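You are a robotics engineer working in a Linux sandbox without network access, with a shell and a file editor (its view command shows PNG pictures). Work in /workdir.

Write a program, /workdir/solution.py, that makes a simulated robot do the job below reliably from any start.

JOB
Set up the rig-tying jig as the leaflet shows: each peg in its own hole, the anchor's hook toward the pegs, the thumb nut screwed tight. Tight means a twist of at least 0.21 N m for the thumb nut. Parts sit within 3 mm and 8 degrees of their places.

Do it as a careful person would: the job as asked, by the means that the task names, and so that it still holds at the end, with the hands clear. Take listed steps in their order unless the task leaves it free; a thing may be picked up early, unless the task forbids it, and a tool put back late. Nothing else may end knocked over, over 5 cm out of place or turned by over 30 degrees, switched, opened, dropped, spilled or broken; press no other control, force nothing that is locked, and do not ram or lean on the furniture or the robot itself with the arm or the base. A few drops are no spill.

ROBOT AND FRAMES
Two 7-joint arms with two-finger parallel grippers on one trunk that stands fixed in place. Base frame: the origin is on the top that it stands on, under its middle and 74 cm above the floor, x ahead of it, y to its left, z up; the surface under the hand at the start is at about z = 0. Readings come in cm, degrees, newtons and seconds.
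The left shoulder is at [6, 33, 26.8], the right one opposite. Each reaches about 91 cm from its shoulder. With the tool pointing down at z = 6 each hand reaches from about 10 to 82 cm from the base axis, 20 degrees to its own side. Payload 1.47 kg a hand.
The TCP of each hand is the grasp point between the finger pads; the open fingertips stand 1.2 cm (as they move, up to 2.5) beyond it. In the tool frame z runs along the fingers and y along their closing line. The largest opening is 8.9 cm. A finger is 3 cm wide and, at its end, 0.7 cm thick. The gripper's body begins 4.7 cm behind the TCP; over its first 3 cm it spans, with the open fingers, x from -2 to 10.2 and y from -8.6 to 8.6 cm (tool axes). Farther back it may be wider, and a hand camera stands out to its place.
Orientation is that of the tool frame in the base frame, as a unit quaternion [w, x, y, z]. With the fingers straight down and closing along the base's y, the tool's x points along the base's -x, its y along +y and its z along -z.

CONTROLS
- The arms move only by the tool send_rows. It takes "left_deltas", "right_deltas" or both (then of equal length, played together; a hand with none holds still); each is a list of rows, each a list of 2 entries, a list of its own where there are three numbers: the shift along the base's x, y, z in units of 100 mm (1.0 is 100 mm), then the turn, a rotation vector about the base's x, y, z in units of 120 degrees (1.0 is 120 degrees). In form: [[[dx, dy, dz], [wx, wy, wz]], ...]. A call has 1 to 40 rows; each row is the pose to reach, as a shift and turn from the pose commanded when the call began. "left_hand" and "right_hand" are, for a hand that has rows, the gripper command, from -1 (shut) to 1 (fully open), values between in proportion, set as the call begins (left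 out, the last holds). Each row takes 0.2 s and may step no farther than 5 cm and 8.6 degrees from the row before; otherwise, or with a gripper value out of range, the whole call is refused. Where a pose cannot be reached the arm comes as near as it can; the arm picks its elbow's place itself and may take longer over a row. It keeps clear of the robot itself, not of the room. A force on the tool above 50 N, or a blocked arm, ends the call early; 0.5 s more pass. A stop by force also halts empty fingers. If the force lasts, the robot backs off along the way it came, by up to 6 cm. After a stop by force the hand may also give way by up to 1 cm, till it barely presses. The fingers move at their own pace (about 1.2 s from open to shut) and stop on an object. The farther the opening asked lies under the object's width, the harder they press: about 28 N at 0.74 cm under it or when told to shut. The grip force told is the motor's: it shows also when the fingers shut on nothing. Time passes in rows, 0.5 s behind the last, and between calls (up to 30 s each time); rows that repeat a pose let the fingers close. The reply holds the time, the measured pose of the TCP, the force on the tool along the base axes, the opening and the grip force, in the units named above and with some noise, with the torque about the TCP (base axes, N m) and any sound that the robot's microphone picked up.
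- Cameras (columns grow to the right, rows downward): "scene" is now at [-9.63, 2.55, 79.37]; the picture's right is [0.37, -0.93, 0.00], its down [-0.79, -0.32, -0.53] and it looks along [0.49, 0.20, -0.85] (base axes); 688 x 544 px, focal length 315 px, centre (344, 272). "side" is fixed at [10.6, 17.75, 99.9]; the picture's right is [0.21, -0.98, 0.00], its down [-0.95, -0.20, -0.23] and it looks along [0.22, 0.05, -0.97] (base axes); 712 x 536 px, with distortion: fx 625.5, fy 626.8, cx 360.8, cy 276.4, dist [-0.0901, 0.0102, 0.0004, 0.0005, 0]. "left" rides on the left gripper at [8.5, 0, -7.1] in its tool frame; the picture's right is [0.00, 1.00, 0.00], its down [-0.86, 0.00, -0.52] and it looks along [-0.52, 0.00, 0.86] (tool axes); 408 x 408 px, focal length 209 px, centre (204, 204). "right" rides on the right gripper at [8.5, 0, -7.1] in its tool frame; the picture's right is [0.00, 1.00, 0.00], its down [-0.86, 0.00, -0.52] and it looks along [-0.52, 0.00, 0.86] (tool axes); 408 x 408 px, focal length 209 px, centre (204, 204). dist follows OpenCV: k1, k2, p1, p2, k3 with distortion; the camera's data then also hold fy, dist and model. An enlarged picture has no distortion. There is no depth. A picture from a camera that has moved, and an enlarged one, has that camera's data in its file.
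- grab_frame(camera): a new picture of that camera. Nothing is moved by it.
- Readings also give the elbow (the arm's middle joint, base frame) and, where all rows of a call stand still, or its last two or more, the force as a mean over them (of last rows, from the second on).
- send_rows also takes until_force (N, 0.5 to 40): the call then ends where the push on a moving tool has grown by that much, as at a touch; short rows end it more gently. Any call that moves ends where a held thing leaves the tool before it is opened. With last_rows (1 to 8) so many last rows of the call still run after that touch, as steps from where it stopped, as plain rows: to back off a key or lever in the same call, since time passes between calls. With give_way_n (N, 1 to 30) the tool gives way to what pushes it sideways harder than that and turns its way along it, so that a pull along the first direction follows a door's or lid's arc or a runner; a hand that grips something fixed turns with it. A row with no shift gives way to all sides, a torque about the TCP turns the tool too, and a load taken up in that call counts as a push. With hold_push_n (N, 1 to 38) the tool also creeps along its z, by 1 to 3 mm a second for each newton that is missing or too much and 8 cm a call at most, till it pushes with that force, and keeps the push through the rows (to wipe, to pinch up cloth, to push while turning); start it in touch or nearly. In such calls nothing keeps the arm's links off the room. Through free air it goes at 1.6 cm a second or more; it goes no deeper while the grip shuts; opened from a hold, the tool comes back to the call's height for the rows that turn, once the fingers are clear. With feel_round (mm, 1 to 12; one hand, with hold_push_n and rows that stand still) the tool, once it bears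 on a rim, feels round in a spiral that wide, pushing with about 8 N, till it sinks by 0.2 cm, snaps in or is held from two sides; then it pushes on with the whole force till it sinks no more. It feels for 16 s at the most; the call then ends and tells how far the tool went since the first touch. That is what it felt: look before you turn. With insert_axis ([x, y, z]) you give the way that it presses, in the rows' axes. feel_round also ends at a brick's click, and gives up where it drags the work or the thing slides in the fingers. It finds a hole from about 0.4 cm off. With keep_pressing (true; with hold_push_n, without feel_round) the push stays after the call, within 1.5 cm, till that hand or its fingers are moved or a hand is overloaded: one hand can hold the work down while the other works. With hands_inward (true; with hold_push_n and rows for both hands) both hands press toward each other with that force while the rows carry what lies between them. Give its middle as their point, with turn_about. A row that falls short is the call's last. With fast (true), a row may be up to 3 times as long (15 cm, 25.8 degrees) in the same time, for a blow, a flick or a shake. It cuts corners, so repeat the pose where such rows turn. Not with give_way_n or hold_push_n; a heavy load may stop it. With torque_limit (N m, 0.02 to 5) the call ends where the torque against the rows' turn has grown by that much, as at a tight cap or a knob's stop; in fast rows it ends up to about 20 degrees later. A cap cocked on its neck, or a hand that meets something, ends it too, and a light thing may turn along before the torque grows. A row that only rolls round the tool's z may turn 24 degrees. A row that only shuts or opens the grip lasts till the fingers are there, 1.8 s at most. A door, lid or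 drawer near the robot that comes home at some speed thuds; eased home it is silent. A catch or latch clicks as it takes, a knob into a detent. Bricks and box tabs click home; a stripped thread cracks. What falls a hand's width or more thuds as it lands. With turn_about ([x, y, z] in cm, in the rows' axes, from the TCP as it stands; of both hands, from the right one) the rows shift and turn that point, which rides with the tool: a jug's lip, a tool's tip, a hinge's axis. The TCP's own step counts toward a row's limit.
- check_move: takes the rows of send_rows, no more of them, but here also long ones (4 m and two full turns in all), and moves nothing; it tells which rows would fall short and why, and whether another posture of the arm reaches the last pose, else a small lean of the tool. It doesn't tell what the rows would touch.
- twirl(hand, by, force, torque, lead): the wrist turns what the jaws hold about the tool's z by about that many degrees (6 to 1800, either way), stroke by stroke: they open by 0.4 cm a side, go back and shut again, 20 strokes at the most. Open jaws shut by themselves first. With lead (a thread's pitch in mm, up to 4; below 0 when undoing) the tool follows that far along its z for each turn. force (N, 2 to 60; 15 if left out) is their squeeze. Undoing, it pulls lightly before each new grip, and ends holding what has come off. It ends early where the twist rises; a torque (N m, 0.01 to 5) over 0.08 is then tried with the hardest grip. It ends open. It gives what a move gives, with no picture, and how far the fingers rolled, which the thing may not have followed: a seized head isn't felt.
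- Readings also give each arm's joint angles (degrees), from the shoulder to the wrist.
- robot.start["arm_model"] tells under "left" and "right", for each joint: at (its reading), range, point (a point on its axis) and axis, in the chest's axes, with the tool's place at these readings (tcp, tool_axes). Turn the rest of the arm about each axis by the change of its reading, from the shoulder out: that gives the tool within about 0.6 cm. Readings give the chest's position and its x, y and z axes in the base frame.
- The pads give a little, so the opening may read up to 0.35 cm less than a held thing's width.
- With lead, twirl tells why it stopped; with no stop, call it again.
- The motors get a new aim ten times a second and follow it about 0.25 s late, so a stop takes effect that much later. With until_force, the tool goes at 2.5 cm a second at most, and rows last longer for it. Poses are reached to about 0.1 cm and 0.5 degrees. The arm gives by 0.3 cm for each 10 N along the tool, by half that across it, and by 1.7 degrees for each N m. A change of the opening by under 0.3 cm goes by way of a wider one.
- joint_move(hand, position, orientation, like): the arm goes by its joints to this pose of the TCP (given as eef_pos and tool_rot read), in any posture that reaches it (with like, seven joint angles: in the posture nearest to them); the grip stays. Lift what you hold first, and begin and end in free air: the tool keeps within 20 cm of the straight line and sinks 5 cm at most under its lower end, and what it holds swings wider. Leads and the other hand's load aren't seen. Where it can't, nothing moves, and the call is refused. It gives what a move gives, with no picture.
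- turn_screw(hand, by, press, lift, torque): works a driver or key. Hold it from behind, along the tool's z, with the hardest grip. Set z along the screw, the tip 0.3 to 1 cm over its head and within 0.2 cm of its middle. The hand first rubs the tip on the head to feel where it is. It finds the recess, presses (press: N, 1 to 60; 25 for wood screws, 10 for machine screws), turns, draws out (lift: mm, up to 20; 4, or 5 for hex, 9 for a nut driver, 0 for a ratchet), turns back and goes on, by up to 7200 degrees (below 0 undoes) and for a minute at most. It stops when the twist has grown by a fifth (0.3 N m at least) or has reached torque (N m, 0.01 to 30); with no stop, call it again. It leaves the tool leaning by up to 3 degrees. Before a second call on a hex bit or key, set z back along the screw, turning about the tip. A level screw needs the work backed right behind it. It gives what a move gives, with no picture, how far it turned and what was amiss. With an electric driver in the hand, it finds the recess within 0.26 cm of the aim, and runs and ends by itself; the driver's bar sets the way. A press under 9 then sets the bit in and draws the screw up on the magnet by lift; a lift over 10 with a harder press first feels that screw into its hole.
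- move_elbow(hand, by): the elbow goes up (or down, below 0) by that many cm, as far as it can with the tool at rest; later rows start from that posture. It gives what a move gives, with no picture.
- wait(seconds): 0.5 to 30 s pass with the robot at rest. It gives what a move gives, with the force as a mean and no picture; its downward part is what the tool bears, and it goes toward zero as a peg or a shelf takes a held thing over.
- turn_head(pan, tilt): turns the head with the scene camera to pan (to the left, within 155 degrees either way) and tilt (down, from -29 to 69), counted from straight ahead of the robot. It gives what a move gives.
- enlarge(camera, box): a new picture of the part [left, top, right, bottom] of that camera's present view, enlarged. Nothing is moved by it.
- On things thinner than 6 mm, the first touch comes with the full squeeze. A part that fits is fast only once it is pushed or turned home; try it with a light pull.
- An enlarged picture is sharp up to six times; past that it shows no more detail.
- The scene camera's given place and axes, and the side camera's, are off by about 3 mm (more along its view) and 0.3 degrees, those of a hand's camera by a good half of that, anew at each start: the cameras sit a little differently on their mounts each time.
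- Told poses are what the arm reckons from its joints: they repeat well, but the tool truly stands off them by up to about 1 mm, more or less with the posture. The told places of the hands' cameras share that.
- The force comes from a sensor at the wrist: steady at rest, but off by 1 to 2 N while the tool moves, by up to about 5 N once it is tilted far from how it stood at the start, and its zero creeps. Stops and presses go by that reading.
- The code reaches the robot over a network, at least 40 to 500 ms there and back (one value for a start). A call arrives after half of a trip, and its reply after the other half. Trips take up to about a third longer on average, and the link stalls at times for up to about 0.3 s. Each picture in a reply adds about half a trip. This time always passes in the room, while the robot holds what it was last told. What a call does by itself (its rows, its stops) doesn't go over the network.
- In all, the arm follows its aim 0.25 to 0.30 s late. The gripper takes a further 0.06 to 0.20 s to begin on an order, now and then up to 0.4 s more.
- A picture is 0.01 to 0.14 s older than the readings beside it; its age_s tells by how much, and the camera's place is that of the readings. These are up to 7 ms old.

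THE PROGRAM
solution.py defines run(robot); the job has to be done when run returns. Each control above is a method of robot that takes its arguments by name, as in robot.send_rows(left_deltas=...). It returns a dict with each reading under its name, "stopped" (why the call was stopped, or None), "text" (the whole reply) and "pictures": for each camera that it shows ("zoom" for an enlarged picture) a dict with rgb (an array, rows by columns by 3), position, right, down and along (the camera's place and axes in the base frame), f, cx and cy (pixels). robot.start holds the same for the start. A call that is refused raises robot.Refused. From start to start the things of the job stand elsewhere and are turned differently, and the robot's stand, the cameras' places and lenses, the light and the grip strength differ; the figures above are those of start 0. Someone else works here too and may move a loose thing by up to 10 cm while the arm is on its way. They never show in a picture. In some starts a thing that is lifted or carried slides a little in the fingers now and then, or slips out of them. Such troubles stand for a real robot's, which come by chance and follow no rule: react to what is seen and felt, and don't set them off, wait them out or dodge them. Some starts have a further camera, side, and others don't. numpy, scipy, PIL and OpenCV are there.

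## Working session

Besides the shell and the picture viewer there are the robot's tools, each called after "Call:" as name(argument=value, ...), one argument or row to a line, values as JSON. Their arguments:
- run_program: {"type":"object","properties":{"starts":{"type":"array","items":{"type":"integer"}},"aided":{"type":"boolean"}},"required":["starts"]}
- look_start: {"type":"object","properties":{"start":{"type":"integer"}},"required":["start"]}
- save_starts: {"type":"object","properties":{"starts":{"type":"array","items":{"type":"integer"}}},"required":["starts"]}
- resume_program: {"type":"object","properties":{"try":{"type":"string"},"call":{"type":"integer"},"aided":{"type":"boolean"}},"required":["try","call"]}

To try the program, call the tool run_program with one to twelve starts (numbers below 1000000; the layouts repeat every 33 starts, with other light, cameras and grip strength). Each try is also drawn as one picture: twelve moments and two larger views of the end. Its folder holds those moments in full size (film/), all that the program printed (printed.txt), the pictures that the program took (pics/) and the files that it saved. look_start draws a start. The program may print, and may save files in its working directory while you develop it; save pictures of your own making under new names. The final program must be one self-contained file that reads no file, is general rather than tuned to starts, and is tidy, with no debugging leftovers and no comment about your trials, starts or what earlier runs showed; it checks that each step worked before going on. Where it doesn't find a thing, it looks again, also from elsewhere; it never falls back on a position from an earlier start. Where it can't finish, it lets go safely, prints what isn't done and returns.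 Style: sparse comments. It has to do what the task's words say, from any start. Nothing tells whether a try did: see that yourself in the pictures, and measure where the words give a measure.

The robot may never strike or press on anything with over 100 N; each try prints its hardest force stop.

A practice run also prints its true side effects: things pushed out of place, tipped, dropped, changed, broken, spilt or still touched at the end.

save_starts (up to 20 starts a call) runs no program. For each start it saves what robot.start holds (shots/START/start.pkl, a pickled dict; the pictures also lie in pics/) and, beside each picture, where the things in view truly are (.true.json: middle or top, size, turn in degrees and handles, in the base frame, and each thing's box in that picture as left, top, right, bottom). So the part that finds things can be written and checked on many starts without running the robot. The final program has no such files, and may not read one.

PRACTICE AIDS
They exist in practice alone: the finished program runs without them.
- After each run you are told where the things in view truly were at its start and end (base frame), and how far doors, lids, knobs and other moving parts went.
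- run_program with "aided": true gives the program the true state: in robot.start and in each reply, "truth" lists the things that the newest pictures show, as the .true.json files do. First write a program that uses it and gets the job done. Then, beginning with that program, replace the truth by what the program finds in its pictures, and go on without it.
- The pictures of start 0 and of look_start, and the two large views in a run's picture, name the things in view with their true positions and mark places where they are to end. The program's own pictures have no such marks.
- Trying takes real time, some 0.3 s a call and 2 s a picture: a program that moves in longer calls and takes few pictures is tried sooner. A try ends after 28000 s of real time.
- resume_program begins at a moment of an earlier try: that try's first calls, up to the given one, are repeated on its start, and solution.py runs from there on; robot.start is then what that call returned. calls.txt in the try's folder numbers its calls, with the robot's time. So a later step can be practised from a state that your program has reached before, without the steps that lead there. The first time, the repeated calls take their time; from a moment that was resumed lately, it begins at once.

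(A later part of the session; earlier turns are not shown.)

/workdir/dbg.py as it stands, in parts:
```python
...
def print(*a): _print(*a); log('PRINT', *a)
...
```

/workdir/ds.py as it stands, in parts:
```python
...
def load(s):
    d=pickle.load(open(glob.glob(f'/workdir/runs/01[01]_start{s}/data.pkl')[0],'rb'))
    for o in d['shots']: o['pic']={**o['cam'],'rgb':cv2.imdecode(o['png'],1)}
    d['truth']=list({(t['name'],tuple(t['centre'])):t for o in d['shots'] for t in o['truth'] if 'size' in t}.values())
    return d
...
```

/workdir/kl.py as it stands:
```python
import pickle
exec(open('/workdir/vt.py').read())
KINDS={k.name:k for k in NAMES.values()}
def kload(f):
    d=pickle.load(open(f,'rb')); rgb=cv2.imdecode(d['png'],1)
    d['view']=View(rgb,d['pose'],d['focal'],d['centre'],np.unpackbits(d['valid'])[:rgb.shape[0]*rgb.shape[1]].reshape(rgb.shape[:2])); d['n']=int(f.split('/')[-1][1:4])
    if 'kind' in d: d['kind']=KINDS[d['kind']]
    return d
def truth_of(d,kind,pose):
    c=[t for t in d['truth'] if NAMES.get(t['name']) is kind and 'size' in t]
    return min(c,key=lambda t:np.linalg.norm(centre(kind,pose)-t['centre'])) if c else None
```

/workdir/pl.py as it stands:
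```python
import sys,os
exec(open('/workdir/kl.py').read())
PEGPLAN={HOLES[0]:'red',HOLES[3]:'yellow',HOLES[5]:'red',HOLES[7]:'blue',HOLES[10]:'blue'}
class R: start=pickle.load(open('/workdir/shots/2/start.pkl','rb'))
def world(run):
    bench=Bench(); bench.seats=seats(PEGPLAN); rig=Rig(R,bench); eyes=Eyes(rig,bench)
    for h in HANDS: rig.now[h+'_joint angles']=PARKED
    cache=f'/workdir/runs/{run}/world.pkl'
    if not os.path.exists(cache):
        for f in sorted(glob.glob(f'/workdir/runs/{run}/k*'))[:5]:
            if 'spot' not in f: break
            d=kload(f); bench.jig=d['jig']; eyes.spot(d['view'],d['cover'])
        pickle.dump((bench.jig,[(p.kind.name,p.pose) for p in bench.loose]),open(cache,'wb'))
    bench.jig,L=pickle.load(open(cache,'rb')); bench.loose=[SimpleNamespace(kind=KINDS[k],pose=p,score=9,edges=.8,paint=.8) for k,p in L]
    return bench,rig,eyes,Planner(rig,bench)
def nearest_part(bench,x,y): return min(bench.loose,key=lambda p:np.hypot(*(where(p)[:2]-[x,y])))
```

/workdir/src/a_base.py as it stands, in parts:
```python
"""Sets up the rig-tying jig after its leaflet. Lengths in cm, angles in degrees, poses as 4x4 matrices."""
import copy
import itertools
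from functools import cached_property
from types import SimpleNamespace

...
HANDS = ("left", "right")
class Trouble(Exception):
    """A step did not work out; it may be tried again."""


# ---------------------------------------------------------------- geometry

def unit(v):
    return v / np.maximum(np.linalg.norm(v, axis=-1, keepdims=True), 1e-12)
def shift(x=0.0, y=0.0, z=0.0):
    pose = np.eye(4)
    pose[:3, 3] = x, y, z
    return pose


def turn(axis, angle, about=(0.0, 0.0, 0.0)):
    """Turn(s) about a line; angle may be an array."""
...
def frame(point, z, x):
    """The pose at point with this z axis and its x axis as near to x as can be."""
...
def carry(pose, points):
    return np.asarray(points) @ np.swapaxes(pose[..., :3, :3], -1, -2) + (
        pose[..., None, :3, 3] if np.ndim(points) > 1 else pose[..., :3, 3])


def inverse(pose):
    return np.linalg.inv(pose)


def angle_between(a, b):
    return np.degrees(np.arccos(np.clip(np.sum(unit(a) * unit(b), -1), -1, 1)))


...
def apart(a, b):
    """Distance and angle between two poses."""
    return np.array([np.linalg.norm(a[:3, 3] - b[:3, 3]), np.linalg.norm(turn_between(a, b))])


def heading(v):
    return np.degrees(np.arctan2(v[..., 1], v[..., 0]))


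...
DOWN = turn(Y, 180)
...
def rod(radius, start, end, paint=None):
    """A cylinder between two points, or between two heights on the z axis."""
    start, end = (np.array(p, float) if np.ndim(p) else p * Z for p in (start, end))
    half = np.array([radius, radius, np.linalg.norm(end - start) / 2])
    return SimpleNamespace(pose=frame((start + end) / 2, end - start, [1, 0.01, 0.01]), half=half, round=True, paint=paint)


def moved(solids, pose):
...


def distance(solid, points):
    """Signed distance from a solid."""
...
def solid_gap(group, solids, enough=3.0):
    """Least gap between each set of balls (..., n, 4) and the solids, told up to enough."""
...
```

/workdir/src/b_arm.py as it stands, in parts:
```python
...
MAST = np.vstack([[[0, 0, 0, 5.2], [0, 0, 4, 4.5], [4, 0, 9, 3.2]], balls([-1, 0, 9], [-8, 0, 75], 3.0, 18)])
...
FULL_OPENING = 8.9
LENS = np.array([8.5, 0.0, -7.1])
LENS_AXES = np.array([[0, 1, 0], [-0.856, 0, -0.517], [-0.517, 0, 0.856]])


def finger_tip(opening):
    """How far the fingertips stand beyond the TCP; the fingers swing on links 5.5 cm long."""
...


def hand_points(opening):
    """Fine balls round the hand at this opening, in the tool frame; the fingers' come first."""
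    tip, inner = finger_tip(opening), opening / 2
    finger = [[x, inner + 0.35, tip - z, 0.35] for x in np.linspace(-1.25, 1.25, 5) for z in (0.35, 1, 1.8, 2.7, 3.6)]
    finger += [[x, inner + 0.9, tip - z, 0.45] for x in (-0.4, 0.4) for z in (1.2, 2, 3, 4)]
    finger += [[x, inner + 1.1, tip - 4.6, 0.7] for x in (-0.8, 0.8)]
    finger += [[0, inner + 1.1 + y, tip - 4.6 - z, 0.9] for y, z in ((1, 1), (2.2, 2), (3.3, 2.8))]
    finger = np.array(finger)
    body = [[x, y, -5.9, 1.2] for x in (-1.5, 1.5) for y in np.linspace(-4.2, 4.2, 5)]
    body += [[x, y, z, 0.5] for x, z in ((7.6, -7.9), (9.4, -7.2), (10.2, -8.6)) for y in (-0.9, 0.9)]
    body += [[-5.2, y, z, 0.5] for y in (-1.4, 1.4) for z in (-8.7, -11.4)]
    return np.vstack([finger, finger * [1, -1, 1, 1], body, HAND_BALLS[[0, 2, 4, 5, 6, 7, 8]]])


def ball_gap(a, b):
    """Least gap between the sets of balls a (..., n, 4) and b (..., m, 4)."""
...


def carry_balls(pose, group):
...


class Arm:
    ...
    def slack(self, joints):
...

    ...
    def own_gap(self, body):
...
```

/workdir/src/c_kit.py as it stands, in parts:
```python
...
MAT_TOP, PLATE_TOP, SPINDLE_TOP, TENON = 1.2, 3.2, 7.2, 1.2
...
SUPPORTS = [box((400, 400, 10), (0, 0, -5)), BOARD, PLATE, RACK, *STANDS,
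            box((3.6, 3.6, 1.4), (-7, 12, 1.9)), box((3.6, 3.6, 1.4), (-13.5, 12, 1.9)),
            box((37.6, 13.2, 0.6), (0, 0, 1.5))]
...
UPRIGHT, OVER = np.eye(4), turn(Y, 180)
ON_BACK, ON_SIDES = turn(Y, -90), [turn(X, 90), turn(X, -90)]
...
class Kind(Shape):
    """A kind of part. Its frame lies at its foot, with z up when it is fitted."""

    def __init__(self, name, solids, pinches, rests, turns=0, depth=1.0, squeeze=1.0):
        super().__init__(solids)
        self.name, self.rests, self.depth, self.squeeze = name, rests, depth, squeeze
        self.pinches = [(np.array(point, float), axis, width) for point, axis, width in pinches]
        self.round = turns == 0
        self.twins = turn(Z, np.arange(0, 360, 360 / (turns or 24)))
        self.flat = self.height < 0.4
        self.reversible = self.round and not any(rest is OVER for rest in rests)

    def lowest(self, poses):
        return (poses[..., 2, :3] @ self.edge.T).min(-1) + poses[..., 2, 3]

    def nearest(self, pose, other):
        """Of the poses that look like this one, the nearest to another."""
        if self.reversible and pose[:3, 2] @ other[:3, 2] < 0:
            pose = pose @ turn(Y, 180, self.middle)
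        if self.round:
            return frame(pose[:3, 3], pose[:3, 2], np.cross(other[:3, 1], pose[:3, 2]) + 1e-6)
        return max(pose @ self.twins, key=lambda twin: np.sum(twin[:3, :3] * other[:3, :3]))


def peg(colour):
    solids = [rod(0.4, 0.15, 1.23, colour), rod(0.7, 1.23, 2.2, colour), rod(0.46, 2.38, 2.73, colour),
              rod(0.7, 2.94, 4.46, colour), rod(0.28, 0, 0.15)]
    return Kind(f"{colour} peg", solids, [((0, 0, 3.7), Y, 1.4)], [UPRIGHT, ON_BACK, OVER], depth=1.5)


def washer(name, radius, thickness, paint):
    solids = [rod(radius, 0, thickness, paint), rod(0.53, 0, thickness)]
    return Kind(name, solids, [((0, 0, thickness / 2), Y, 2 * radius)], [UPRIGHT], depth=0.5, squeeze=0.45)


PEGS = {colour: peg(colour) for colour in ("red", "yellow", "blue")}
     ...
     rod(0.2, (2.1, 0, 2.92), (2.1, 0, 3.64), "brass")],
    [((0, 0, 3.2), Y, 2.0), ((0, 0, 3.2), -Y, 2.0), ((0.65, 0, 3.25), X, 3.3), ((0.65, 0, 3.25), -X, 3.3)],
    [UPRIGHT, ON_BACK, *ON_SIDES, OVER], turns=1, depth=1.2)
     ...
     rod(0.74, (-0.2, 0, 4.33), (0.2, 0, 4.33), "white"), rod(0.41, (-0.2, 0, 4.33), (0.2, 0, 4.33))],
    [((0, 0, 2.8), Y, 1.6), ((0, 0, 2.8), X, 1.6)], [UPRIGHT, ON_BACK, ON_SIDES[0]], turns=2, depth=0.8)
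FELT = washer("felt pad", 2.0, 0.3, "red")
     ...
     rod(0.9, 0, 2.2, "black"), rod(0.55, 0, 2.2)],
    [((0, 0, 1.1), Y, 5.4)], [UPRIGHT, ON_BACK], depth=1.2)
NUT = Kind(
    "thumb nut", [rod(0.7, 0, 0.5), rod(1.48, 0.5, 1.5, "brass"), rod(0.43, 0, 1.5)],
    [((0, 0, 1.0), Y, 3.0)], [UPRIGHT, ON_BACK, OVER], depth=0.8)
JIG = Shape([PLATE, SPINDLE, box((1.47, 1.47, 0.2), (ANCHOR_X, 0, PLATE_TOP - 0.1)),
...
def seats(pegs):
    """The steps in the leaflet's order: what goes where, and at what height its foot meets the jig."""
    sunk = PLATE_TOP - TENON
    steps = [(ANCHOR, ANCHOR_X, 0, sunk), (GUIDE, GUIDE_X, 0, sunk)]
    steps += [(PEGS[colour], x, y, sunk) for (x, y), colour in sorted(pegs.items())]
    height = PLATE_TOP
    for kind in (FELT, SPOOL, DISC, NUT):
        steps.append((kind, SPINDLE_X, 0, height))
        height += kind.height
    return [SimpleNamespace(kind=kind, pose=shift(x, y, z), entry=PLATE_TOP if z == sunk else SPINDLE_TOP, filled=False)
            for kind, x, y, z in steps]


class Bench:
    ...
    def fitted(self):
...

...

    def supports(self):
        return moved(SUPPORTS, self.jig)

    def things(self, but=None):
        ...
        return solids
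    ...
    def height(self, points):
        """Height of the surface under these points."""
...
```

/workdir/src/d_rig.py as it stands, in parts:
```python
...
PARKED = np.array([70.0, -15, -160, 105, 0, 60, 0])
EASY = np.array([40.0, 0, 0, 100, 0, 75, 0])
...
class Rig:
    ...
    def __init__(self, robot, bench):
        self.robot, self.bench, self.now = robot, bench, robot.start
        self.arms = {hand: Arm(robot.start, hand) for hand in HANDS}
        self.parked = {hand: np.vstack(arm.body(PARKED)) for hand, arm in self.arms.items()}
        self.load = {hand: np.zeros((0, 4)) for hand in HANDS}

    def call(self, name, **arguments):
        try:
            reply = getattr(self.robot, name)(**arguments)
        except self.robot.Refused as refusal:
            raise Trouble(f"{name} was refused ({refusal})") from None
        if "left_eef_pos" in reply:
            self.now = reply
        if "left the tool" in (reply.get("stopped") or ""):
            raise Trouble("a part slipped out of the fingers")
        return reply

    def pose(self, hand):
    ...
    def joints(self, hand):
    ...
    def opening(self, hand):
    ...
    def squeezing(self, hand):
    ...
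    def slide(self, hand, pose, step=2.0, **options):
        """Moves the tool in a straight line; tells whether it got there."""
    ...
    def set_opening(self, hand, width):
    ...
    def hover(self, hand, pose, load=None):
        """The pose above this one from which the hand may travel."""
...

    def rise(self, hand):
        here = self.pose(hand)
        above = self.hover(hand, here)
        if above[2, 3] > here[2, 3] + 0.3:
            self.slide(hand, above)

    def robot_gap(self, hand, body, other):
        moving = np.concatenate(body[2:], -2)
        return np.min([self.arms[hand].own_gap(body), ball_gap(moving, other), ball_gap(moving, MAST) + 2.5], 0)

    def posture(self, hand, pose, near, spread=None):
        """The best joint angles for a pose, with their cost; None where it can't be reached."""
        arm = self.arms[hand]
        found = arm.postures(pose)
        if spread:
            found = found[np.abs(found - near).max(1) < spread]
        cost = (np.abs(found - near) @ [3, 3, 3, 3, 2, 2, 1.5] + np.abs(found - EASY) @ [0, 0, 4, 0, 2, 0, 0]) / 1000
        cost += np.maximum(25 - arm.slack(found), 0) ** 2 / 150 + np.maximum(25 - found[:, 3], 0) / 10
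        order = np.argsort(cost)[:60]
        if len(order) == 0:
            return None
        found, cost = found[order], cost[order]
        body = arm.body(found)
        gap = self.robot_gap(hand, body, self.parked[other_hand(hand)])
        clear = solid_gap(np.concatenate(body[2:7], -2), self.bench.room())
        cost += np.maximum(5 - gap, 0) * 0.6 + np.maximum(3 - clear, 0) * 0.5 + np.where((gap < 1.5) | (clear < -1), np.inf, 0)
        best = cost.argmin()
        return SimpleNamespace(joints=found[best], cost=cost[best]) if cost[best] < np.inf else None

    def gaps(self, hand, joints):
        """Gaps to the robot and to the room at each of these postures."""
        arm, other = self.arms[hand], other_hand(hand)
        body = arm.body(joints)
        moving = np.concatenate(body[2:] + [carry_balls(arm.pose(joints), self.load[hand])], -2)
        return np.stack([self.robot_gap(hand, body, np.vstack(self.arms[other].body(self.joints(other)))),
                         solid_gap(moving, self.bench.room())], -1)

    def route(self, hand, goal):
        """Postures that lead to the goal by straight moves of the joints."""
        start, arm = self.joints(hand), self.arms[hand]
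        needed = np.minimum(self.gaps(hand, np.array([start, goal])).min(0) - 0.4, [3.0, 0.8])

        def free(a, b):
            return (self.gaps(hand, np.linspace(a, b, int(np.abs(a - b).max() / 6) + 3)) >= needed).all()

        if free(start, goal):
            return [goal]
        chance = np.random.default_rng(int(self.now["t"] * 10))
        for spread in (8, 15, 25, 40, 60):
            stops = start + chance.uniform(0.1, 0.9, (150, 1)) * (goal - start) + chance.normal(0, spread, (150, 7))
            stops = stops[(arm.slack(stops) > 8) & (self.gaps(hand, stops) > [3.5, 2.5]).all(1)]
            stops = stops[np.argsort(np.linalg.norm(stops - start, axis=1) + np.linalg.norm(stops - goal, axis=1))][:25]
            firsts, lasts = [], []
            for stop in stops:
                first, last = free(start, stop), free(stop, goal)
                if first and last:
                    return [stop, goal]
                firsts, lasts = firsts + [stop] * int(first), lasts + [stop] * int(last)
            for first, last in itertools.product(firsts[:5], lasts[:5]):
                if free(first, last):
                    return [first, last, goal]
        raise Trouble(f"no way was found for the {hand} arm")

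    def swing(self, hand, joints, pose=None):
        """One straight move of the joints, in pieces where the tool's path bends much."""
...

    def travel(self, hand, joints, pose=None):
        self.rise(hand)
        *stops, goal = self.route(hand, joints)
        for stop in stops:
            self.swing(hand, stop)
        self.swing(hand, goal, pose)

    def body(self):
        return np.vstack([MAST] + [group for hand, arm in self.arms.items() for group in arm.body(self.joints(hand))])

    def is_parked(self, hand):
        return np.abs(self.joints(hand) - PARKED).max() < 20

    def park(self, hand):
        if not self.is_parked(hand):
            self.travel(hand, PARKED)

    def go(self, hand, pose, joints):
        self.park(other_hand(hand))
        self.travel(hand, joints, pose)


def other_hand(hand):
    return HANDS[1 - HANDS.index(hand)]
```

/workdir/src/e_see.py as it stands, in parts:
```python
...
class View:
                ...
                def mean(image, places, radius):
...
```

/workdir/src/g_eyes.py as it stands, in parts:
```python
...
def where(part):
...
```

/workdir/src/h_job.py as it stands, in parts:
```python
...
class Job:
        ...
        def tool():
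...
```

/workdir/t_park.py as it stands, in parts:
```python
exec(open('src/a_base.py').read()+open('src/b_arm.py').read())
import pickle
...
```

```bash
cd /workdir && cp -r src src_v1 && python - <<'EOF'
import re
def sub(f,a,b,n=1):
    s=open(f).read(); assert s.count(a)>=1,(f,a); open(f,'w').write(s.replace(a,b) if n==0 else s.replace(a,b,n))
sub('src/a_base.py','import copy\n','import copy\nimport heapq\n')
sub('src/b_arm.py','''LENS = np.array([8.5, 0.0, -7.1])
LENS_AXES = np.array([[0, 1, 0], [-0.856, 0, -0.517], [-0.517, 0, 0.856]])
''','')
f='src/c_kit.py'
sub(f,'''        self.pinches = [(np.array(point, float), axis, width) for point, axis, width in pinches]
''','''        self.pinches = [(np.array(point, float), axis, width, cost) for point, axis, width, cost in pinches]
''')
sub(f,'''    """A kind of part. Its frame lies at its foot, with z up when it is fitted."""''','''    """A kind of part, its frame at its foot with z up as fitted. A pinch is a point, a closing line, a width and a cost."""''')
sub(f,'''    return Kind(f"{colour} peg", solids, [((0, 0, 3.7), Y, 1.4)], [UPRIGHT, ON_BACK, OVER], depth=1.5)''',
'''    pinches = [((0, 0, 3.7), Y, 1.4, 0), ((0, 0, 1.7), Y, 1.4, 2), ((0, 0, 2.23), Z, 4.5, 3)]
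    return Kind(f"{colour} peg", solids, pinches, [UPRIGHT, ON_BACK, OVER], depth=1.5)''')
sub(f,'Y, 2 * radius)], [UPRIGHT]','Y, 2 * radius, 0)], [UPRIGHT]')
sub(f,'''    [((0, 0, 3.2), Y, 2.0), ((0, 0, 3.2), -Y, 2.0), ((0.65, 0, 3.25), X, 3.3), ((0.65, 0, 3.25), -X, 3.3)],''',
'''    [((0, 0, 3.2), Y, 2.0, 0), ((0, 0, 2.2), Y, 2.0, 1.5), ((0.65, 0, 3.25), X, 3.3, 2), ((0, 0, 2.14), Z, 4.3, 3)],''')
sub(f,'''    [((0, 0, 2.8), Y, 1.6), ((0, 0, 2.8), X, 1.6)], [UPRIGHT''','''    [((0, 0, z), axis, 1.6, cost) for z, cost in ((2.8, 0), (2.0, 1.5)) for axis in (X, Y)],
    [UPRIGHT''')
sub(f,'[((0, 0, 1.1), Y, 5.4)]','[((0, 0, 1.1), Y, 5.4, 0), ((0, 0, 1.1), Z, 2.2, 3)]')
sub(f,'[((0, 0, 1.0), Y, 3.0)]','[((0, 0, 1.0), Y, 3.0, 0), ((0, 0, 0.75), Z, 1.5, 3)]')
sub(f,'''    def supports(self):
        return moved(SUPPORTS, self.jig)
''','''    def supports(self, margin=0.0):
        solids = moved(SUPPORTS, self.jig)
        for solid in solids:
            solid.half = solid.half + [margin, margin, 0]
        return solids
''')

f='src/d_rig.py'
s=open(f).read()
a=s.index('    def rise(self, hand):'); b=s.index('    def gaps(self, hand, joints):')
s=s[:a]+'''    def rise(self, hand):
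        for ahead in (0.0, 1.0, 3.0):
            here = self.pose(hand)
            above = self.hover(hand, here)
            if above[2, 3] < here[2, 3] + 0.5 or self.slide(hand, shift(x=ahead) @ above):
                return
        raise Trouble(f"the {hand} hand could not be lifted")

    def robot_gap(self, hand, body, other):
        moving = np.concatenate(body[2:], -2)
        return np.min([self.arms[hand].own_gap(body), ball_gap(moving, other), ball_gap(moving, MAST) + 2.5], 0)

    def postures(self, hand, pose, near):
        """The usable joint angles for a pose, and their costs."""
        arm = self.arms[hand]
        found = arm.postures(pose)
        for refused in self.refused[hand]:
            found = found[np.abs(found - refused).max(1) > 20]
        if len(found) == 0:
            return found, np.zeros(0)
        body = arm.body(found)
        gap = self.robot_gap(hand, body, self.parked[other_hand(hand)])
        clear = solid_gap(np.concatenate(body[2:7], -2), self.bench.room())
        cost = (np.abs(found - near) @ [3, 3, 3, 3, 2, 2, 1.5] + np.abs(found - EASY) @ [0, 0, 4, 0, 2, 0, 0]) / 1000
        cost += np.maximum(25 - arm.slack(found), 0) ** 2 / 150 + np.maximum(25 - found[:, 3], 0) / 10
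        cost += 0.6 * np.maximum(5 - gap, 0) + 2.5 * np.maximum(2.5 - gap, 0) + 0.5 * np.maximum(3 - clear, 0)
        usable = (gap > 0.3) & (clear > -1)
        return found[usable], cost[usable]

    def posture(self, hand, pose, near):
        found, cost = self.postures(hand, pose, near)
        return SimpleNamespace(joints=found[cost.argmin()], cost=cost.min()) if len(found) else None

'''+s[b:]
s=s.replace('''        self.load = {hand: np.zeros((0, 4)) for hand in HANDS}
''','''        self.posts = np.vstack([MAST[:3]] + [arm.shape[0] for arm in self.arms.values()])
        self.load = {hand: np.zeros((0, 4)) for hand in HANDS}
        self.refused = {hand: [] for hand in HANDS}
''')
s=s.replace('''            raise Trouble(f"{name} was refused ({refusal})") from None''','''            raise Impasse(f"{name} was refused ({refusal})") from None''')
s=s.replace('''    def route(self, hand, goal):''','''    def route(self, hand, goal, direct):''')
s=s.replace('''        if free(start, goal):
            return [goal]
        chance = np.random.default_rng(int(self.now["t"] * 10))
''','''        if direct and free(start, goal):
            return [goal]
''')
s=s.replace('chance.uniform','self.chance.uniform').replace('chance.normal','self.chance.normal')
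s=s.replace('''        self.refused = {hand: [] for hand in HANDS}
''','''        self.refused = {hand: [] for hand in HANDS}
        self.chance = np.random.default_rng(0)
''')
s=s.replace('''            stops = start + self.chance.uniform(0.1, 0.9, (150, 1)) * (goal - start) + self.chance.normal(0, spread, (150, 7))
''','''            stops = start + self.chance.uniform(0.1, 0.9, (150, 1)) * (goal - start)
            stops += self.chance.normal(0, spread, (150, 7))
''')
s=s.replace('''raise Trouble(f"no way was found for''','''raise Impasse(f"no way was found for''')
a=s.index('    def travel(self'); b=s.index('    def body(self):')
s=s[:a]+'''    def travel(self, hand, joints, pose=None):
        """Tells whether the arm got there; a posture to which no way is found is avoided from then on."""
        self.rise(hand)
        if self.opening(hand) > 3.7 and not self.squeezing(hand):
            self.set_opening(hand, 3.0)
        for attempt in range(3):
            try:
                *stops, goal = self.route(hand, joints, direct=attempt == 0)
                for stop in stops:
                    self.swing(hand, stop)
                self.swing(hand, goal, pose)
                return True
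            except Impasse:
                if self.gaps(hand, self.joints(hand))[0] < 3.5 and self.pose(hand)[0, 3] < 35:
                    self.slide(hand, shift(3, 0, 1) @ self.pose(hand))
        self.refused[hand].append(joints)
        return False

'''+s[b:]
a=s.index('    def park(self'); b=s.index('def other_hand')
s=s[:a]+'''    def park(self, hand):
        if not (self.is_parked(hand) or self.travel(hand, PARKED) or self.travel(hand, PARKED)):
            raise Trouble(f"the {hand} arm could not be parked")

    def go(self, hand, pose, joints):
        self.park(other_hand(hand))
        return self.travel(hand, joints, pose)


'''+s[b:]
open(f,'w').write(s)
sub('src/a_base.py','''    """A step did not work out; it may be tried again."""
''','''    """A step did not work out; it may be tried again."""


class Impasse(Trouble):
    """A move can't be made that way."""
''')
EOF
cat > src/f_plan.py <<'EOF'


# ---------------------------------------------------------------- planning grips

STEEPEST = 66.0


def tilt_of(poses):
    return angle_between(poses[..., :3, 2], -Z)


def load_of(kind, grip):
    return np.append(carry(grip, kind.middle), kind.radius)[None]


@cache
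def grips(kind):
    """Ways to hold a part: its pose in the tool frame, the width held, the opening to come with and a cost."""
    found = []
    depths = [depth for depth in (1.5, 1.2, 0.8, 0.5, 0.35, 0.15) if depth <= kind.depth and (depth > 0.3 or kind.flat)]
    for (point, axis, width, cost), sense in itertools.product(kind.pinches, (1, -1)):
        if sense < 0 and len(kind.twins) > 1 and not axis[2]:
            continue
        facing = -X if axis[2] else -Z
        for pitch in range(0, 360, 360 if kind.round and axis[2] else 180 if kind.flat else 15):
            pinch = turn(Y, pitch) @ inverse(frame(point, facing, np.cross(sense * axis, facing)))
            for aside, depth, play in itertools.product((0, 0.5, -0.5, 1.0, -1.0), depths, (1.6, 0.7)):
                weak = 2.5 * (1 - min(depth, 1.6 - abs(aside)) / kind.depth) + 0.3 * abs(aside) + 2.5 * (play < 1)
                found.append(SimpleNamespace(pose=shift(aside, 0, finger_tip(width) - depth) @ pinch, aside=aside,
                                             width=width, opening=width + play, cost=cost + weak))
    return found


class Planner:
    """Chooses the hand, the grip and the way a part is set down."""

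    def __init__(self, rig, bench):
        self.rig, self.bench = rig, bench
        self.shunned = []

    def hand_costs(self, part, tools, grip, placing, slack=0.0):
        """Cost of having the hand at these poses round the part; infinite where it would touch something."""
        tilt = tilt_of(tools)
        usable = (tilt < STEEPEST + 30 * slack) & (np.abs(tools[:, 2, 1]) < 0.5)
        cost = np.where(usable, tilt / 25 + 4 * np.abs(tools[:, 2, 1]), np.inf)
        if usable.any():
            shut, raised = hand_points(grip.width), shift(z=part.kind.flat * (0.6 if placing else 0.15))
            group = carry_balls(raised @ tools[usable], np.vstack([shut[:31], shut[38:69], hand_points(grip.opening)]))
            under = solid_gap(group, self.bench.supports(0.12), 0.5)
            beside = np.minimum(solid_gap(group, self.bench.things(part), 1.5), ball_gap(group, self.rig.posts) - 0.3)
            tight = 1.5 * (1.5 - beside) ** 2 + 2 * np.maximum(0.25 - under, 0)
            cost[usable] += np.where((under > 0.06 - slack) & (beside > 0.22 - slack), tight, np.inf)
        return cost

    def is_clear(self, part, tool, grip, placing):
        return self.hand_costs(part, tool[None], grip, placing, slack=0.07)[0] < np.inf

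    def reach(self, hand, tool, load, near):
        """The posture above a tool pose from which the hand can go straight down to it."""
        if any(used == hand and (apart(pose, tool) < [2, 20]).all() for used, pose in self.shunned):
            return None
        above = self.rig.hover(hand, tool, load)
        low, low_cost = self.rig.postures(hand, tool, near)
        high, high_cost = self.rig.postures(hand, above, near) if len(low) else (low, low_cost)
        step = np.abs(high[:, None] - low).max(-1)
        cost = ((high_cost[:, None] + low_cost) / 2 + np.where(step < 40, step / 100, np.inf)).min(1, initial=np.inf)
        if cost.min(initial=np.inf) == np.inf:
            return None
        return SimpleNamespace(tool=tool, above=above, joints=high[cost.argmin()], cost=cost.min())

    def placing(self, hand, part, grip, goal, near):
        """The best of a goal's poses for a part that is held so."""
        tools = goal.poses @ inverse(grip.pose)
        cost = self.hand_costs(part, tools, grip, placing=True) + goal.costs
        best = None
        for tried, i in enumerate(np.argsort(cost)[:60]):
            if cost[i] >= (best.cost if best else np.inf) or (best and tried > 20):
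                break
            way = self.reach(hand, tools[i], load_of(part.kind, grip.pose), near)
            if way and (not best or way.cost + cost[i] < best.cost):
                best = SimpleNamespace(**{**vars(way), "cost": way.cost + cost[i], "target": goal.poses[i]})
        return best

    def picking(self, part, goal):
        """The best way to take a part so that it can be brought to the goal; the cheapest options are worked out first."""
        kind, rig, queue, options = part.kind, self.rig, [], []
        poses = (frame(part.pose[:3, 3], part.pose[:3, 2], [0.01, 0, 1]) if kind.round else part.pose) @ kind.twins
        for grip in grips(kind):
            tools, tilts = poses @ inverse(grip.pose), tilt_of(goal.poses @ inverse(grip.pose))
            tools = tools[(np.abs(tools[:, 2, 1]) < 0.5) & (tilt_of(tools) < STEEPEST)]
            if tilts.min() < goal.steepest and len(tools) and not (grip.aside and goal.steepest < 10):
                least = (tilts / 25 + goal.costs)[tilts < goal.steepest].min()
                heapq.heappush(queue, (grip.cost + least + tilt_of(tools).min() / 25, len(options), "", 0))
                options.append((grip, tools, least, {}))
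        best, failures = None, Counter()
        while queue and (not best or queue[0][0] < best.cost):
            price, number, hand, twin = heapq.heappop(queue)
            grip, tools, least, places = options[number]
            if not hand:
                prices = self.hand_costs(part, tools, grip, placing=False) + grip.cost + least
                for hand, twin in itertools.product(HANDS, np.flatnonzero(prices < np.inf)):
                    heapq.heappush(queue, (prices[twin] + rig.is_parked(hand), number, hand, twin))
                continue
            attitude = hand, *np.round(5 * tools[twin][:3, 1:3].ravel())
            if failures[attitude] >= 6 or places.get(hand, True) is None:
                continue
            near = EASY if rig.is_parked(hand) else rig.joints(hand)
            way = self.reach(hand, tools[twin], load_of(kind, grip.pose), near)
            if not way or (best and price + way.cost > best.cost):
                failures[attitude] += 3 if way else 1
                continue
            if hand not in places:
                places[hand] = self.placing(hand, part, grip, goal, way.joints)
            if places[hand]:
                failures[attitude] += 3
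                cost = price - least + way.cost + places[hand].cost
                if not best or cost < best.cost:
                    best = SimpleNamespace(**{**vars(way), "cost": cost}, hand=hand, grip=grip, goal=goal, place=places[hand])
        return best

    def free_spots(self, part):
        """Open places on the mat that both hands reach."""
        grid = np.array(list(itertools.product(np.arange(-30.0, 31, 1.5), np.arange(-7.0, 18, 1.5), [MAT_TOP + 0.9])))
        spots = carry(self.bench.jig, grid)
        solids = self.bench.supports()[2:] + self.bench.things(part)
        room = np.min([distance(solid, spots) for solid in solids], 0)
        spans = np.array([np.linalg.norm(spots - arm.shoulder, axis=1) for arm in self.rig.arms.values()])
        merit = np.minimum(room, 7) - 0.3 * np.maximum(spans.max(0) - 66, 0) - 0.5 * np.maximum(38 - spans.min(0), 0)
        merit -= 0.01 * spans.max(0)
        chosen = []
        while len(chosen) < 3 and (room > part.kind.radius + 0.5).any():
            chosen.append(spots[np.where(room > part.kind.radius + 0.5, merit, -np.inf).argmax()])
            room[np.linalg.norm(spots - chosen[-1], axis=1) < 8] = 0
        return chosen

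    def stopover(self, part):
        """The poses in which a part may be set down to be taken anew; those nearer to upright cost less."""
        kind, targets, costs = part.kind, [], []
        is_peg, spots = kind in PEGS.values(), self.free_spots(part)
        if not spots:
            raise Trouble("there is no free place on the mat")
        for rest in kind.rests:
            turns = turn(Z, np.arange(0, 360, 15)) @ rest
            if rest is UPRIGHT or rest is OVER:
                cost = np.full(len(turns), 30.0 if rest is OVER else 4.0 * (is_peg and part.pose[2, 2] < 0.8))
            else:
                turns = np.vstack([turns, turns @ turn(Z, 180)]) if len(kind.twins) > 1 else turns
                cost = 2 * np.maximum(turns[:, :3, 2] @ self.bench.jig[:3, 1], 0) + (0 if is_peg else 10 if rest is ON_BACK else 13)
            for spot in spots:
                poses = turns.copy()
                poses[:, :3, 3] = spot - poses[:, :3, :3] @ kind.middle
                poses[:, 2, 3] += MAT_TOP - kind.lowest(poses)
                targets.append(poses)
                costs.append(cost)
        return SimpleNamespace(poses=np.vstack(targets), costs=np.concatenate(costs), steepest=STEEPEST, seat=None)

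    def seating(self, seat):
        """Washers and the nut are put in with the hand straight down; so is a square tenon that would not go in."""
        kind = seat.kind
        steepest = 5 if kind is NUT or kind.flat else 20 if seat.misses and not kind.round else STEEPEST
        return SimpleNamespace(poses=self.bench.jig @ seat.pose @ kind.twins, costs=0.0, steepest=steepest, seat=seat)
EOF
python - <<'EOF'
def sub(f,a,b,n=1):
    s=open(f).read(); assert s.count(a)>=1,(f,a); open(f,'w').write(s.replace(a,b) if n==0 else s.replace(a,b,n))
sub('/workdir/src/a_base.py','from functools import cached_property\n','from collections import Counter\nfrom functools import cache, cached_property\n')
sub('/workdir/src/b_arm.py','def hand_points(opening):','@cache\ndef hand_points(opening):')
sub('/workdir/src/c_kit.py','''    return [SimpleNamespace(kind=kind, pose=shift(x, y, z), entry=PLATE_TOP if z == sunk else SPINDLE_TOP, filled=False)
            for kind, x, y, z in steps]''','''    return [SimpleNamespace(kind=kind, pose=shift(x, y, z), entry=PLATE_TOP if z == sunk else SPINDLE_TOP,
                            filled=False, misses=0) for kind, x, y, z in steps]''')
EOF
python --version; cat > t_why.py <<'EOF'
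exec(open('/workdir/pl.py').read())
def chain(pl,bench,part,verbose=True):
    seat=[s for s in bench.seats if s.kind is part.kind][0]; out=[]; t0=time.time()
    for step in range(4):
        plan=pl.picking(part,pl.seating(seat)) or pl.picking(part,pl.stopover(part))
        if not plan: out.append('NONE'); break
        g=pl.rig.robot_gap(plan.hand,pl.rig.arms[plan.hand].body(plan.joints),pl.rig.parked[other_hand(plan.hand)])
        out.append('%s c%.1f t%.0f>%.0f w%.1f/%.1f a%.1f g%.1f %s'%(plan.hand[0],plan.cost,tilt_of(plan.tool),tilt_of(plan.place.tool),plan.grip.width,plan.grip.opening,plan.grip.aside,g,'SEAT' if plan.goal.seat else 'z%.0f'%plan.place.target[2,2]))
        if plan.goal.seat: break
        part.pose=plan.place.target
    return ' | '.join(out)+' %.0fs'%(time.time()-t0)
if __name__=='__main__':
  for run,x,y in (('012_start9',18.3,39.2),('012_start13',16.7,29.6),('012_start17',24.1,23),('012_start2',17.5,49.3),('012_start2',16.9,38.6),('012_start2',16.8,54.7),('012_start2',18,24.4),('012_start13',17.6,-11),('012_start11',45,20)):
    bench,rig,eyes,pl=world(run); part=nearest_part(bench,x,y)
    print(run,part.kind.name,where(part),chain(pl,bench,part))
EOF
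python t_why.py
```

```text
Python 3.13.15
012_start9 anchor [18.03 39.66  2.14] l c40.6 t45>45 w2.0/3.6 a0.0 g3.1 z-1 | l c32.4 t0>0 w2.0/3.6 a0.0 g9.5 z-1 | l c32.4 t0>0 w2.0/3.6 a0.0 g9.5 z-1 | l c32.4 t0>0 w2.0/3.6 a0.0 g9.5 z-1 82s
012_start13 blue peg [16.74 29.56  0.7 ] r c13.4 t15>15 w1.4/3.0 a1.0 g0.8 z0 | l c8.4 t45>45 w1.4/3.0 a-1.0 g10.0 SEAT 17s
012_start17 blue peg [24.1  22.93  1.9 ] NONE 8s
012_start2 red peg [17.54 49.29  0.7 ] l c11.4 t31>0 w4.5/6.1 a1.0 g9.9 z0 | r c8.8 t30>60 w1.4/3.0 a1.0 g9.4 SEAT 14s
012_start2 yellow peg [16.96 38.76  0.7 ] l c11.6 t30>30 w1.4/3.0 a1.0 g2.5 z0 | l c8.4 t30>60 w1.4/3.0 a1.0 g10.0 SEAT 19s
012_start2 guide [16.83 54.73  0.78] l c14.6 t30>60 w1.6/2.3 a1.0 g4.7 z1 | r c1.6 t0>0 w1.6/3.2 a0.0 g9.8 SEAT 6s
012_start2 spool [18.1  24.63  1.83] r c5.3 t4>15 w5.4/7.0 a0.0 g2.9 SEAT 10s
012_start13 thumb nut [ 17.59 -11.12   1.48] l c12.1 t0>0 w3.0/4.6 a0.5 g9.1 z0 | r c11.6 t0>0 w3.0/4.6 a0.0 g8.9 z0 | r c11.6 t0>0 w3.0/4.6 a0.0 g8.9 z0 | r c11.6 t0>0 w3.0/4.6 a0.0 g8.9 z0 90s
012_start11 red peg [49.23 21.31  3.43] r c1.9 t0>0 w1.4/3.0 a0.0 g9.2 SEAT 2s
```

```bash
cd /workdir && cat > t_gap.py <<'EOF'
exec(open('/workdir/pl.py').read())
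bench,rig,eyes,pl=world('012_start17'); part=nearest_part(bench,24.1,23); kind=part.kind
print(carry(inverse(bench.jig),carry(part.pose,[[0,0,0],[0,0,3.7],[0,0,4.46]])))
poses=frame(part.pose[:3, 3], part.pose[:3, 2], [0.01, 0, 1])@kind.twins
R=[]
for g in grips(kind):
    tools=poses@inverse(g.pose); tools=tools[(np.abs(tools[:,2,1])<.5)&(tilt_of(tools)<66)]
    if not len(tools): continue
    shut=hand_points(g.width); group=carry_balls(tools,np.vstack([shut[:31],shut[38:69],hand_points(g.opening)]))
    S=bench.supports(); floor=solid_gap(group,S[:2],.5); side=solid_gap(group,S[2:],.5)
    for t,f,s in zip(tools,floor,side):
        if f>.06: R.append((s,f,tilt_of(t),t[2,1],heading(t[:3,2]),g.width,g.opening,g.aside,g.cost))
for r in sorted(R)[::-1][:10]: print(np.array(r))
EOF
python t_gap.py
```

```text
[[-20.92  -4.01   1.9 ]
 [-19.45  -7.4    1.9 ]
 [-19.15  -8.1    1.9 ]]
[-0.03  0.13 59.99 -0.   23.67  1.4   2.1  -1.    4.72]
[-0.17  0.17 44.99 -0.   23.76  1.4   2.1  -1.    4.72]
[-0.17  0.17 44.99  0.   23.76  1.4   2.1   1.    4.72]
[-0.21  0.06 44.99 -0.   23.76  1.4   2.1  -1.    4.47]
[-0.21  0.06 44.99  0.   23.76  1.4   2.1   1.    4.47]
[  -0.23    0.09   30.01    0.   -156.86    1.4     2.1    -1.      4.47]
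[  -0.23    0.09   30.01   -0.   -156.86    1.4     2.1     1.      4.47]
[ -0.25   0.35   0.23  -0.   116.29   1.4    2.1    1.     4.72]
[ -0.25   0.35   0.23   0.   116.29   1.4    2.1   -1.     4.72]
[ -0.25   0.35   0.23  -0.   116.29   1.4    2.1    0.5    4.57]
```

```bash
cd /workdir && python - <<'EOF'
def sub(f,a,b,n=1):
    s=open(f).read(); assert s.count(a)>=1,(f,a); open(f,'w').write(s.replace(a,b) if n==0 else s.replace(a,b,n))
f='src/f_plan.py'
sub(f,'itertools.product((0, 0.5, -0.5, 1.0, -1.0), depths, (1.6, 0.7))','itertools.product((0, 0.35, -0.35, 0.7, -0.7, 1, -1), depths, (1.6, 0.7))')
sub(f,'''@cache
def grips(kind):''','''def lowest_of(tools, width):
    """Height of the lowest point of the hand."""
    group = hand_points(width)
    return (tools[:, 2, :3] @ group[:, :3].T - group[:, 3]).min(1) + tools[:, 2, 3]


@cache
def grips(kind):''')
sub(f,'''        cost = self.hand_costs(part, tools, grip, placing=True) + goal.costs
        best = None
''','''        cost, best = np.full(len(tools), np.inf), None
        free = lowest_of(tools, grip.width) > goal.floor
        cost[free] = self.hand_costs(part, tools[free], grip, placing=True) + goal.costs[free]
''')
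sub(f,'''        for grip in grips(kind):
            tools, tilts = poses @ inverse(grip.pose), tilt_of(goal.poses @ inverse(grip.pose))
            tools = tools[(np.abs(tools[:, 2, 1]) < 0.5) & (tilt_of(tools) < STEEPEST)]
            if tilts.min() < goal.steepest and len(tools) and not (grip.aside and goal.steepest < 10):
                least = (tilts / 25 + goal.costs)[tilts < goal.steepest].min()
                heapq.heappush''','''        order = np.argsort(goal.costs)
        samples = order[np.unique(goal.poses[order, 2].round(2), axis=0, return_index=True)[1]]
        for grip in grips(kind):
            tools, ends = poses @ inverse(grip.pose), goal.poses[samples] @ inverse(grip.pose)
            tools = tools[(np.abs(tools[:, 2, 1]) < 0.5) & (tilt_of(tools) < STEEPEST)]
            free = (tilt_of(ends) < goal.steepest) & (np.abs(ends[:, 2, 1]) < 0.5) & (lowest_of(ends, grip.width) > goal.floor)
            if free.any() and len(tools) and not (grip.aside and goal.steepest < 10):
                least = (tilt_of(ends) / 25 + goal.costs[samples])[free].min()
                heapq.heappush''')
sub(f,'''            turns = turn(Z, np.arange(0, 360, 15)) @ rest
''','''            turns = turn(Z, np.arange(0, 360, 20)) @ rest
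''')
sub(f,'''            for spot in spots:
                poses = turns.copy()
                poses[:, :3, 3] = spot - poses[:, :3, :3] @ kind.middle
                poses[:, 2, 3] += MAT_TOP - kind.lowest(poses)
                targets.append(poses)
                costs.append(cost)
        return SimpleNamespace(poses=np.vstack(targets), costs=np.concatenate(costs), steepest=STEEPEST, seat=None)
''','''            for spot, above in itertools.product(spots, (0, 0.25, 0.5)):
                poses = turns.copy()
                poses[:, :3, 3] = spot - poses[:, :3, :3] @ kind.middle
                poses[:, 2, 3] += MAT_TOP + above - kind.lowest(poses)
                targets.append(poses)
                costs.append(cost + 7 * above ** 2)
        return SimpleNamespace(poses=np.vstack(targets), costs=np.concatenate(costs), steepest=STEEPEST, seat=None,
                               floor=MAT_TOP + 0.06 - 0.6 * kind.flat)
''')
sub(f,'''        return SimpleNamespace(poses=self.bench.jig @ seat.pose @ kind.twins, costs=0.0, steepest=steepest, seat=seat)
''','''        return SimpleNamespace(poses=self.bench.jig @ seat.pose @ kind.twins, costs=np.zeros(len(kind.twins)),
                               steepest=steepest, seat=seat, floor=PLATE_TOP + 0.06 - 0.6 * kind.flat)

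    def dragging(self, part):
        """A way to draw a part into the open with the shut fingertips on top of it."""
        kind, bench, options = part.kind, self.bench, []
        rim, middle = carry(part.pose, kind.edge), carry(part.pose, kind.middle)
        top = rim[rim[:, 2] > rim[:, 2].max() - 0.1].mean(0)
        walls = [solid for solid in bench.supports() if solid.pose[2, 3] + solid.half[2] > rim[:, 2].min() + 0.3]
        walls += bench.things(part) + [rod(8.5, (x, y, 0), (x, y, 20)) for x, y, _, _ in self.rig.posts[::5]]
        rolls = kind.round and abs(part.pose[2, 2]) < 0.5
        for way in DRAG * turn(Z, heading(part.pose[:3, 2]) + np.arange(0, 360, 180 if rolls else 20))[:, :3, 0]:
            gaps = [min(distance(solid, rim + share * way).min() for solid in walls) for share in (0, 0.5, 1)]
            if min(gaps) > min(gaps[0], 0.2) - 0.15 and bench.height(middle + way) >= bench.height(middle):
                options.append((min(distance(solid, top + way) for solid in walls), *way))
        if not options:
            return None
        way, shut, plans = np.array(max(options)[1:]), SimpleNamespace(width=0.0, opening=0.0), []
        for hand, yaw, lean in itertools.product(HANDS, range(0, 360, 30), (0, 20, -20)):
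            tool = shift(*top) @ turn(Z, yaw) @ DOWN @ turn(X, lean) @ shift(z=-finger_tip(0.0))
            cost = self.hand_costs(part, np.array([tool, shift(*way) @ tool]), shut, placing=False).sum()
            plan = cost < np.inf and self.reach(hand, tool, self.rig.load[hand], EASY)
            if plan:
                plans.append(SimpleNamespace(**{**vars(plan), "cost": plan.cost + cost}, hand=hand, way=way))
        return min(plans, key=lambda plan: plan.cost, default=None)
''')
sub(f,'STEEPEST = 66.0\n','STEEPEST, DRAG = 66.0, 2.0\n')
sub('src/d_rig.py','self.posts = np.vstack([MAST[:3]] + [arm.shape[0] for arm in self.arms.values()])','self.posts = np.vstack([MAST[:5]] + [arm.shape[0] for arm in self.arms.values()])')
f='src/c_kit.py'
sub(f,'((0, 0, 2.2), Y, 2.0, 1.5)','((0, 0, 1.9), Y, 2.0, 1.5)')
sub(f,'[((0, 0, 1.0), Y, 3.0, 0), ((0, 0, 0.75), Z, 1.5, 3)]','[((0, 0, 1.0), Y, 3.0, 0), ((0, 0, 1.25), Y, 3.0, 1), ((0, 0, 0.75), Y, 3.0, 1), ((0, 0, 0.75), Z, 1.5, 3)]')
sub('t_why.py',"'z%.0f'%plan.place.target[2,2]))","'z%.0f+%.2f'%(plan.place.target[2,2],part.kind.lowest(plan.place.target)-1.2)))")
sub('t_why.py',"w%.1f/%.1f a%.1f g%.1f","w%.1f/%.1f a%.1f d%.2f g%.1f")
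sub('t_why.py',"plan.grip.aside,g,","plan.grip.aside,finger_tip(plan.grip.width)-min([carry(plan.grip.pose,p[0]) for p in part.kind.pinches if p[2]==plan.grip.width],key=lambda q:abs(q[0]-plan.grip.aside))[2],g,")
sub('t_why.py',"        if not plan: out.append('NONE'); break","""        if not plan:
            d=pl.dragging(part)
            if not d: out.append('NONE'); break
            out.append('drag %s t%.0f %s'%(d.hand,tilt_of(d.tool),d.way)); part.pose=shift(*d.way)@part.pose; continue""")
sub('t_why.py',"        part.pose=plan.place.target","        part.pose=shift(z=1.2-part.kind.lowest(plan.place.target))@plan.place.target")
EOF
python t_why.py
```

```text
012_start9 anchor [18.03 39.66  2.14] r c21.2 t45>45 w2.0/3.6 a0.7 d0.50 g2.3 z0+-0.00 | l c9.0 t30>60 w2.0/3.6 a0.3 d0.35 g9.3 SEAT 6s
012_start13 blue peg [16.74 29.56  0.7 ] r c13.4 t15>15 w1.4/3.0 a1.0 d0.50 g0.8 z0+0.00 | r c8.4 t45>45 w1.4/3.0 a-1.0 d0.50 g9.5 SEAT 14s
012_start17 blue peg [24.1  22.93  1.9 ] drag right t0 [-1.83 -0.8   0.  ] | r c8.9 t45>45 w1.4/3.0 a1.0 d0.50 g4.9 SEAT 12s
012_start2 red peg [17.54 49.29  0.7 ] l c11.4 t31>0 w4.5/6.1 a1.0 d0.35 g9.9 z0+0.00 | l c8.6 t45>45 w1.4/3.0 a-1.0 d0.50 g9.9 SEAT 13s
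012_start2 yellow peg [16.96 38.76  0.7 ] l c11.6 t30>30 w1.4/3.0 a1.0 d0.35 g2.5 z0+0.00 | l c8.4 t30>60 w1.4/3.0 a1.0 d0.35 g10.2 SEAT 14s
012_start2 guide [16.83 54.73  0.78] l c14.5 t30>60 w1.6/2.3 a1.0 d0.50 g4.7 z1+0.00 | r c1.6 t0>0 w1.6/3.2 a0.0 d0.80 g9.5 SEAT 4s
012_start2 spool [18.1  24.63  1.83] r c5.0 t13>30 w5.4/7.0 a0.7 d0.80 g4.5 SEAT 9s
012_start13 thumb nut [ 17.59 -11.12   1.48] l c8.5 t30>60 w3.0/4.6 a-0.7 d0.35 g5.6 z1+0.00 | l c1.9 t0>0 w3.0/4.6 a0.0 d0.80 g9.2 SEAT 6s
012_start11 red peg [49.23 21.31  3.43] r c1.9 t0>0 w1.4/3.0 a0.0 d1.50 g9.2 SEAT 3s
```

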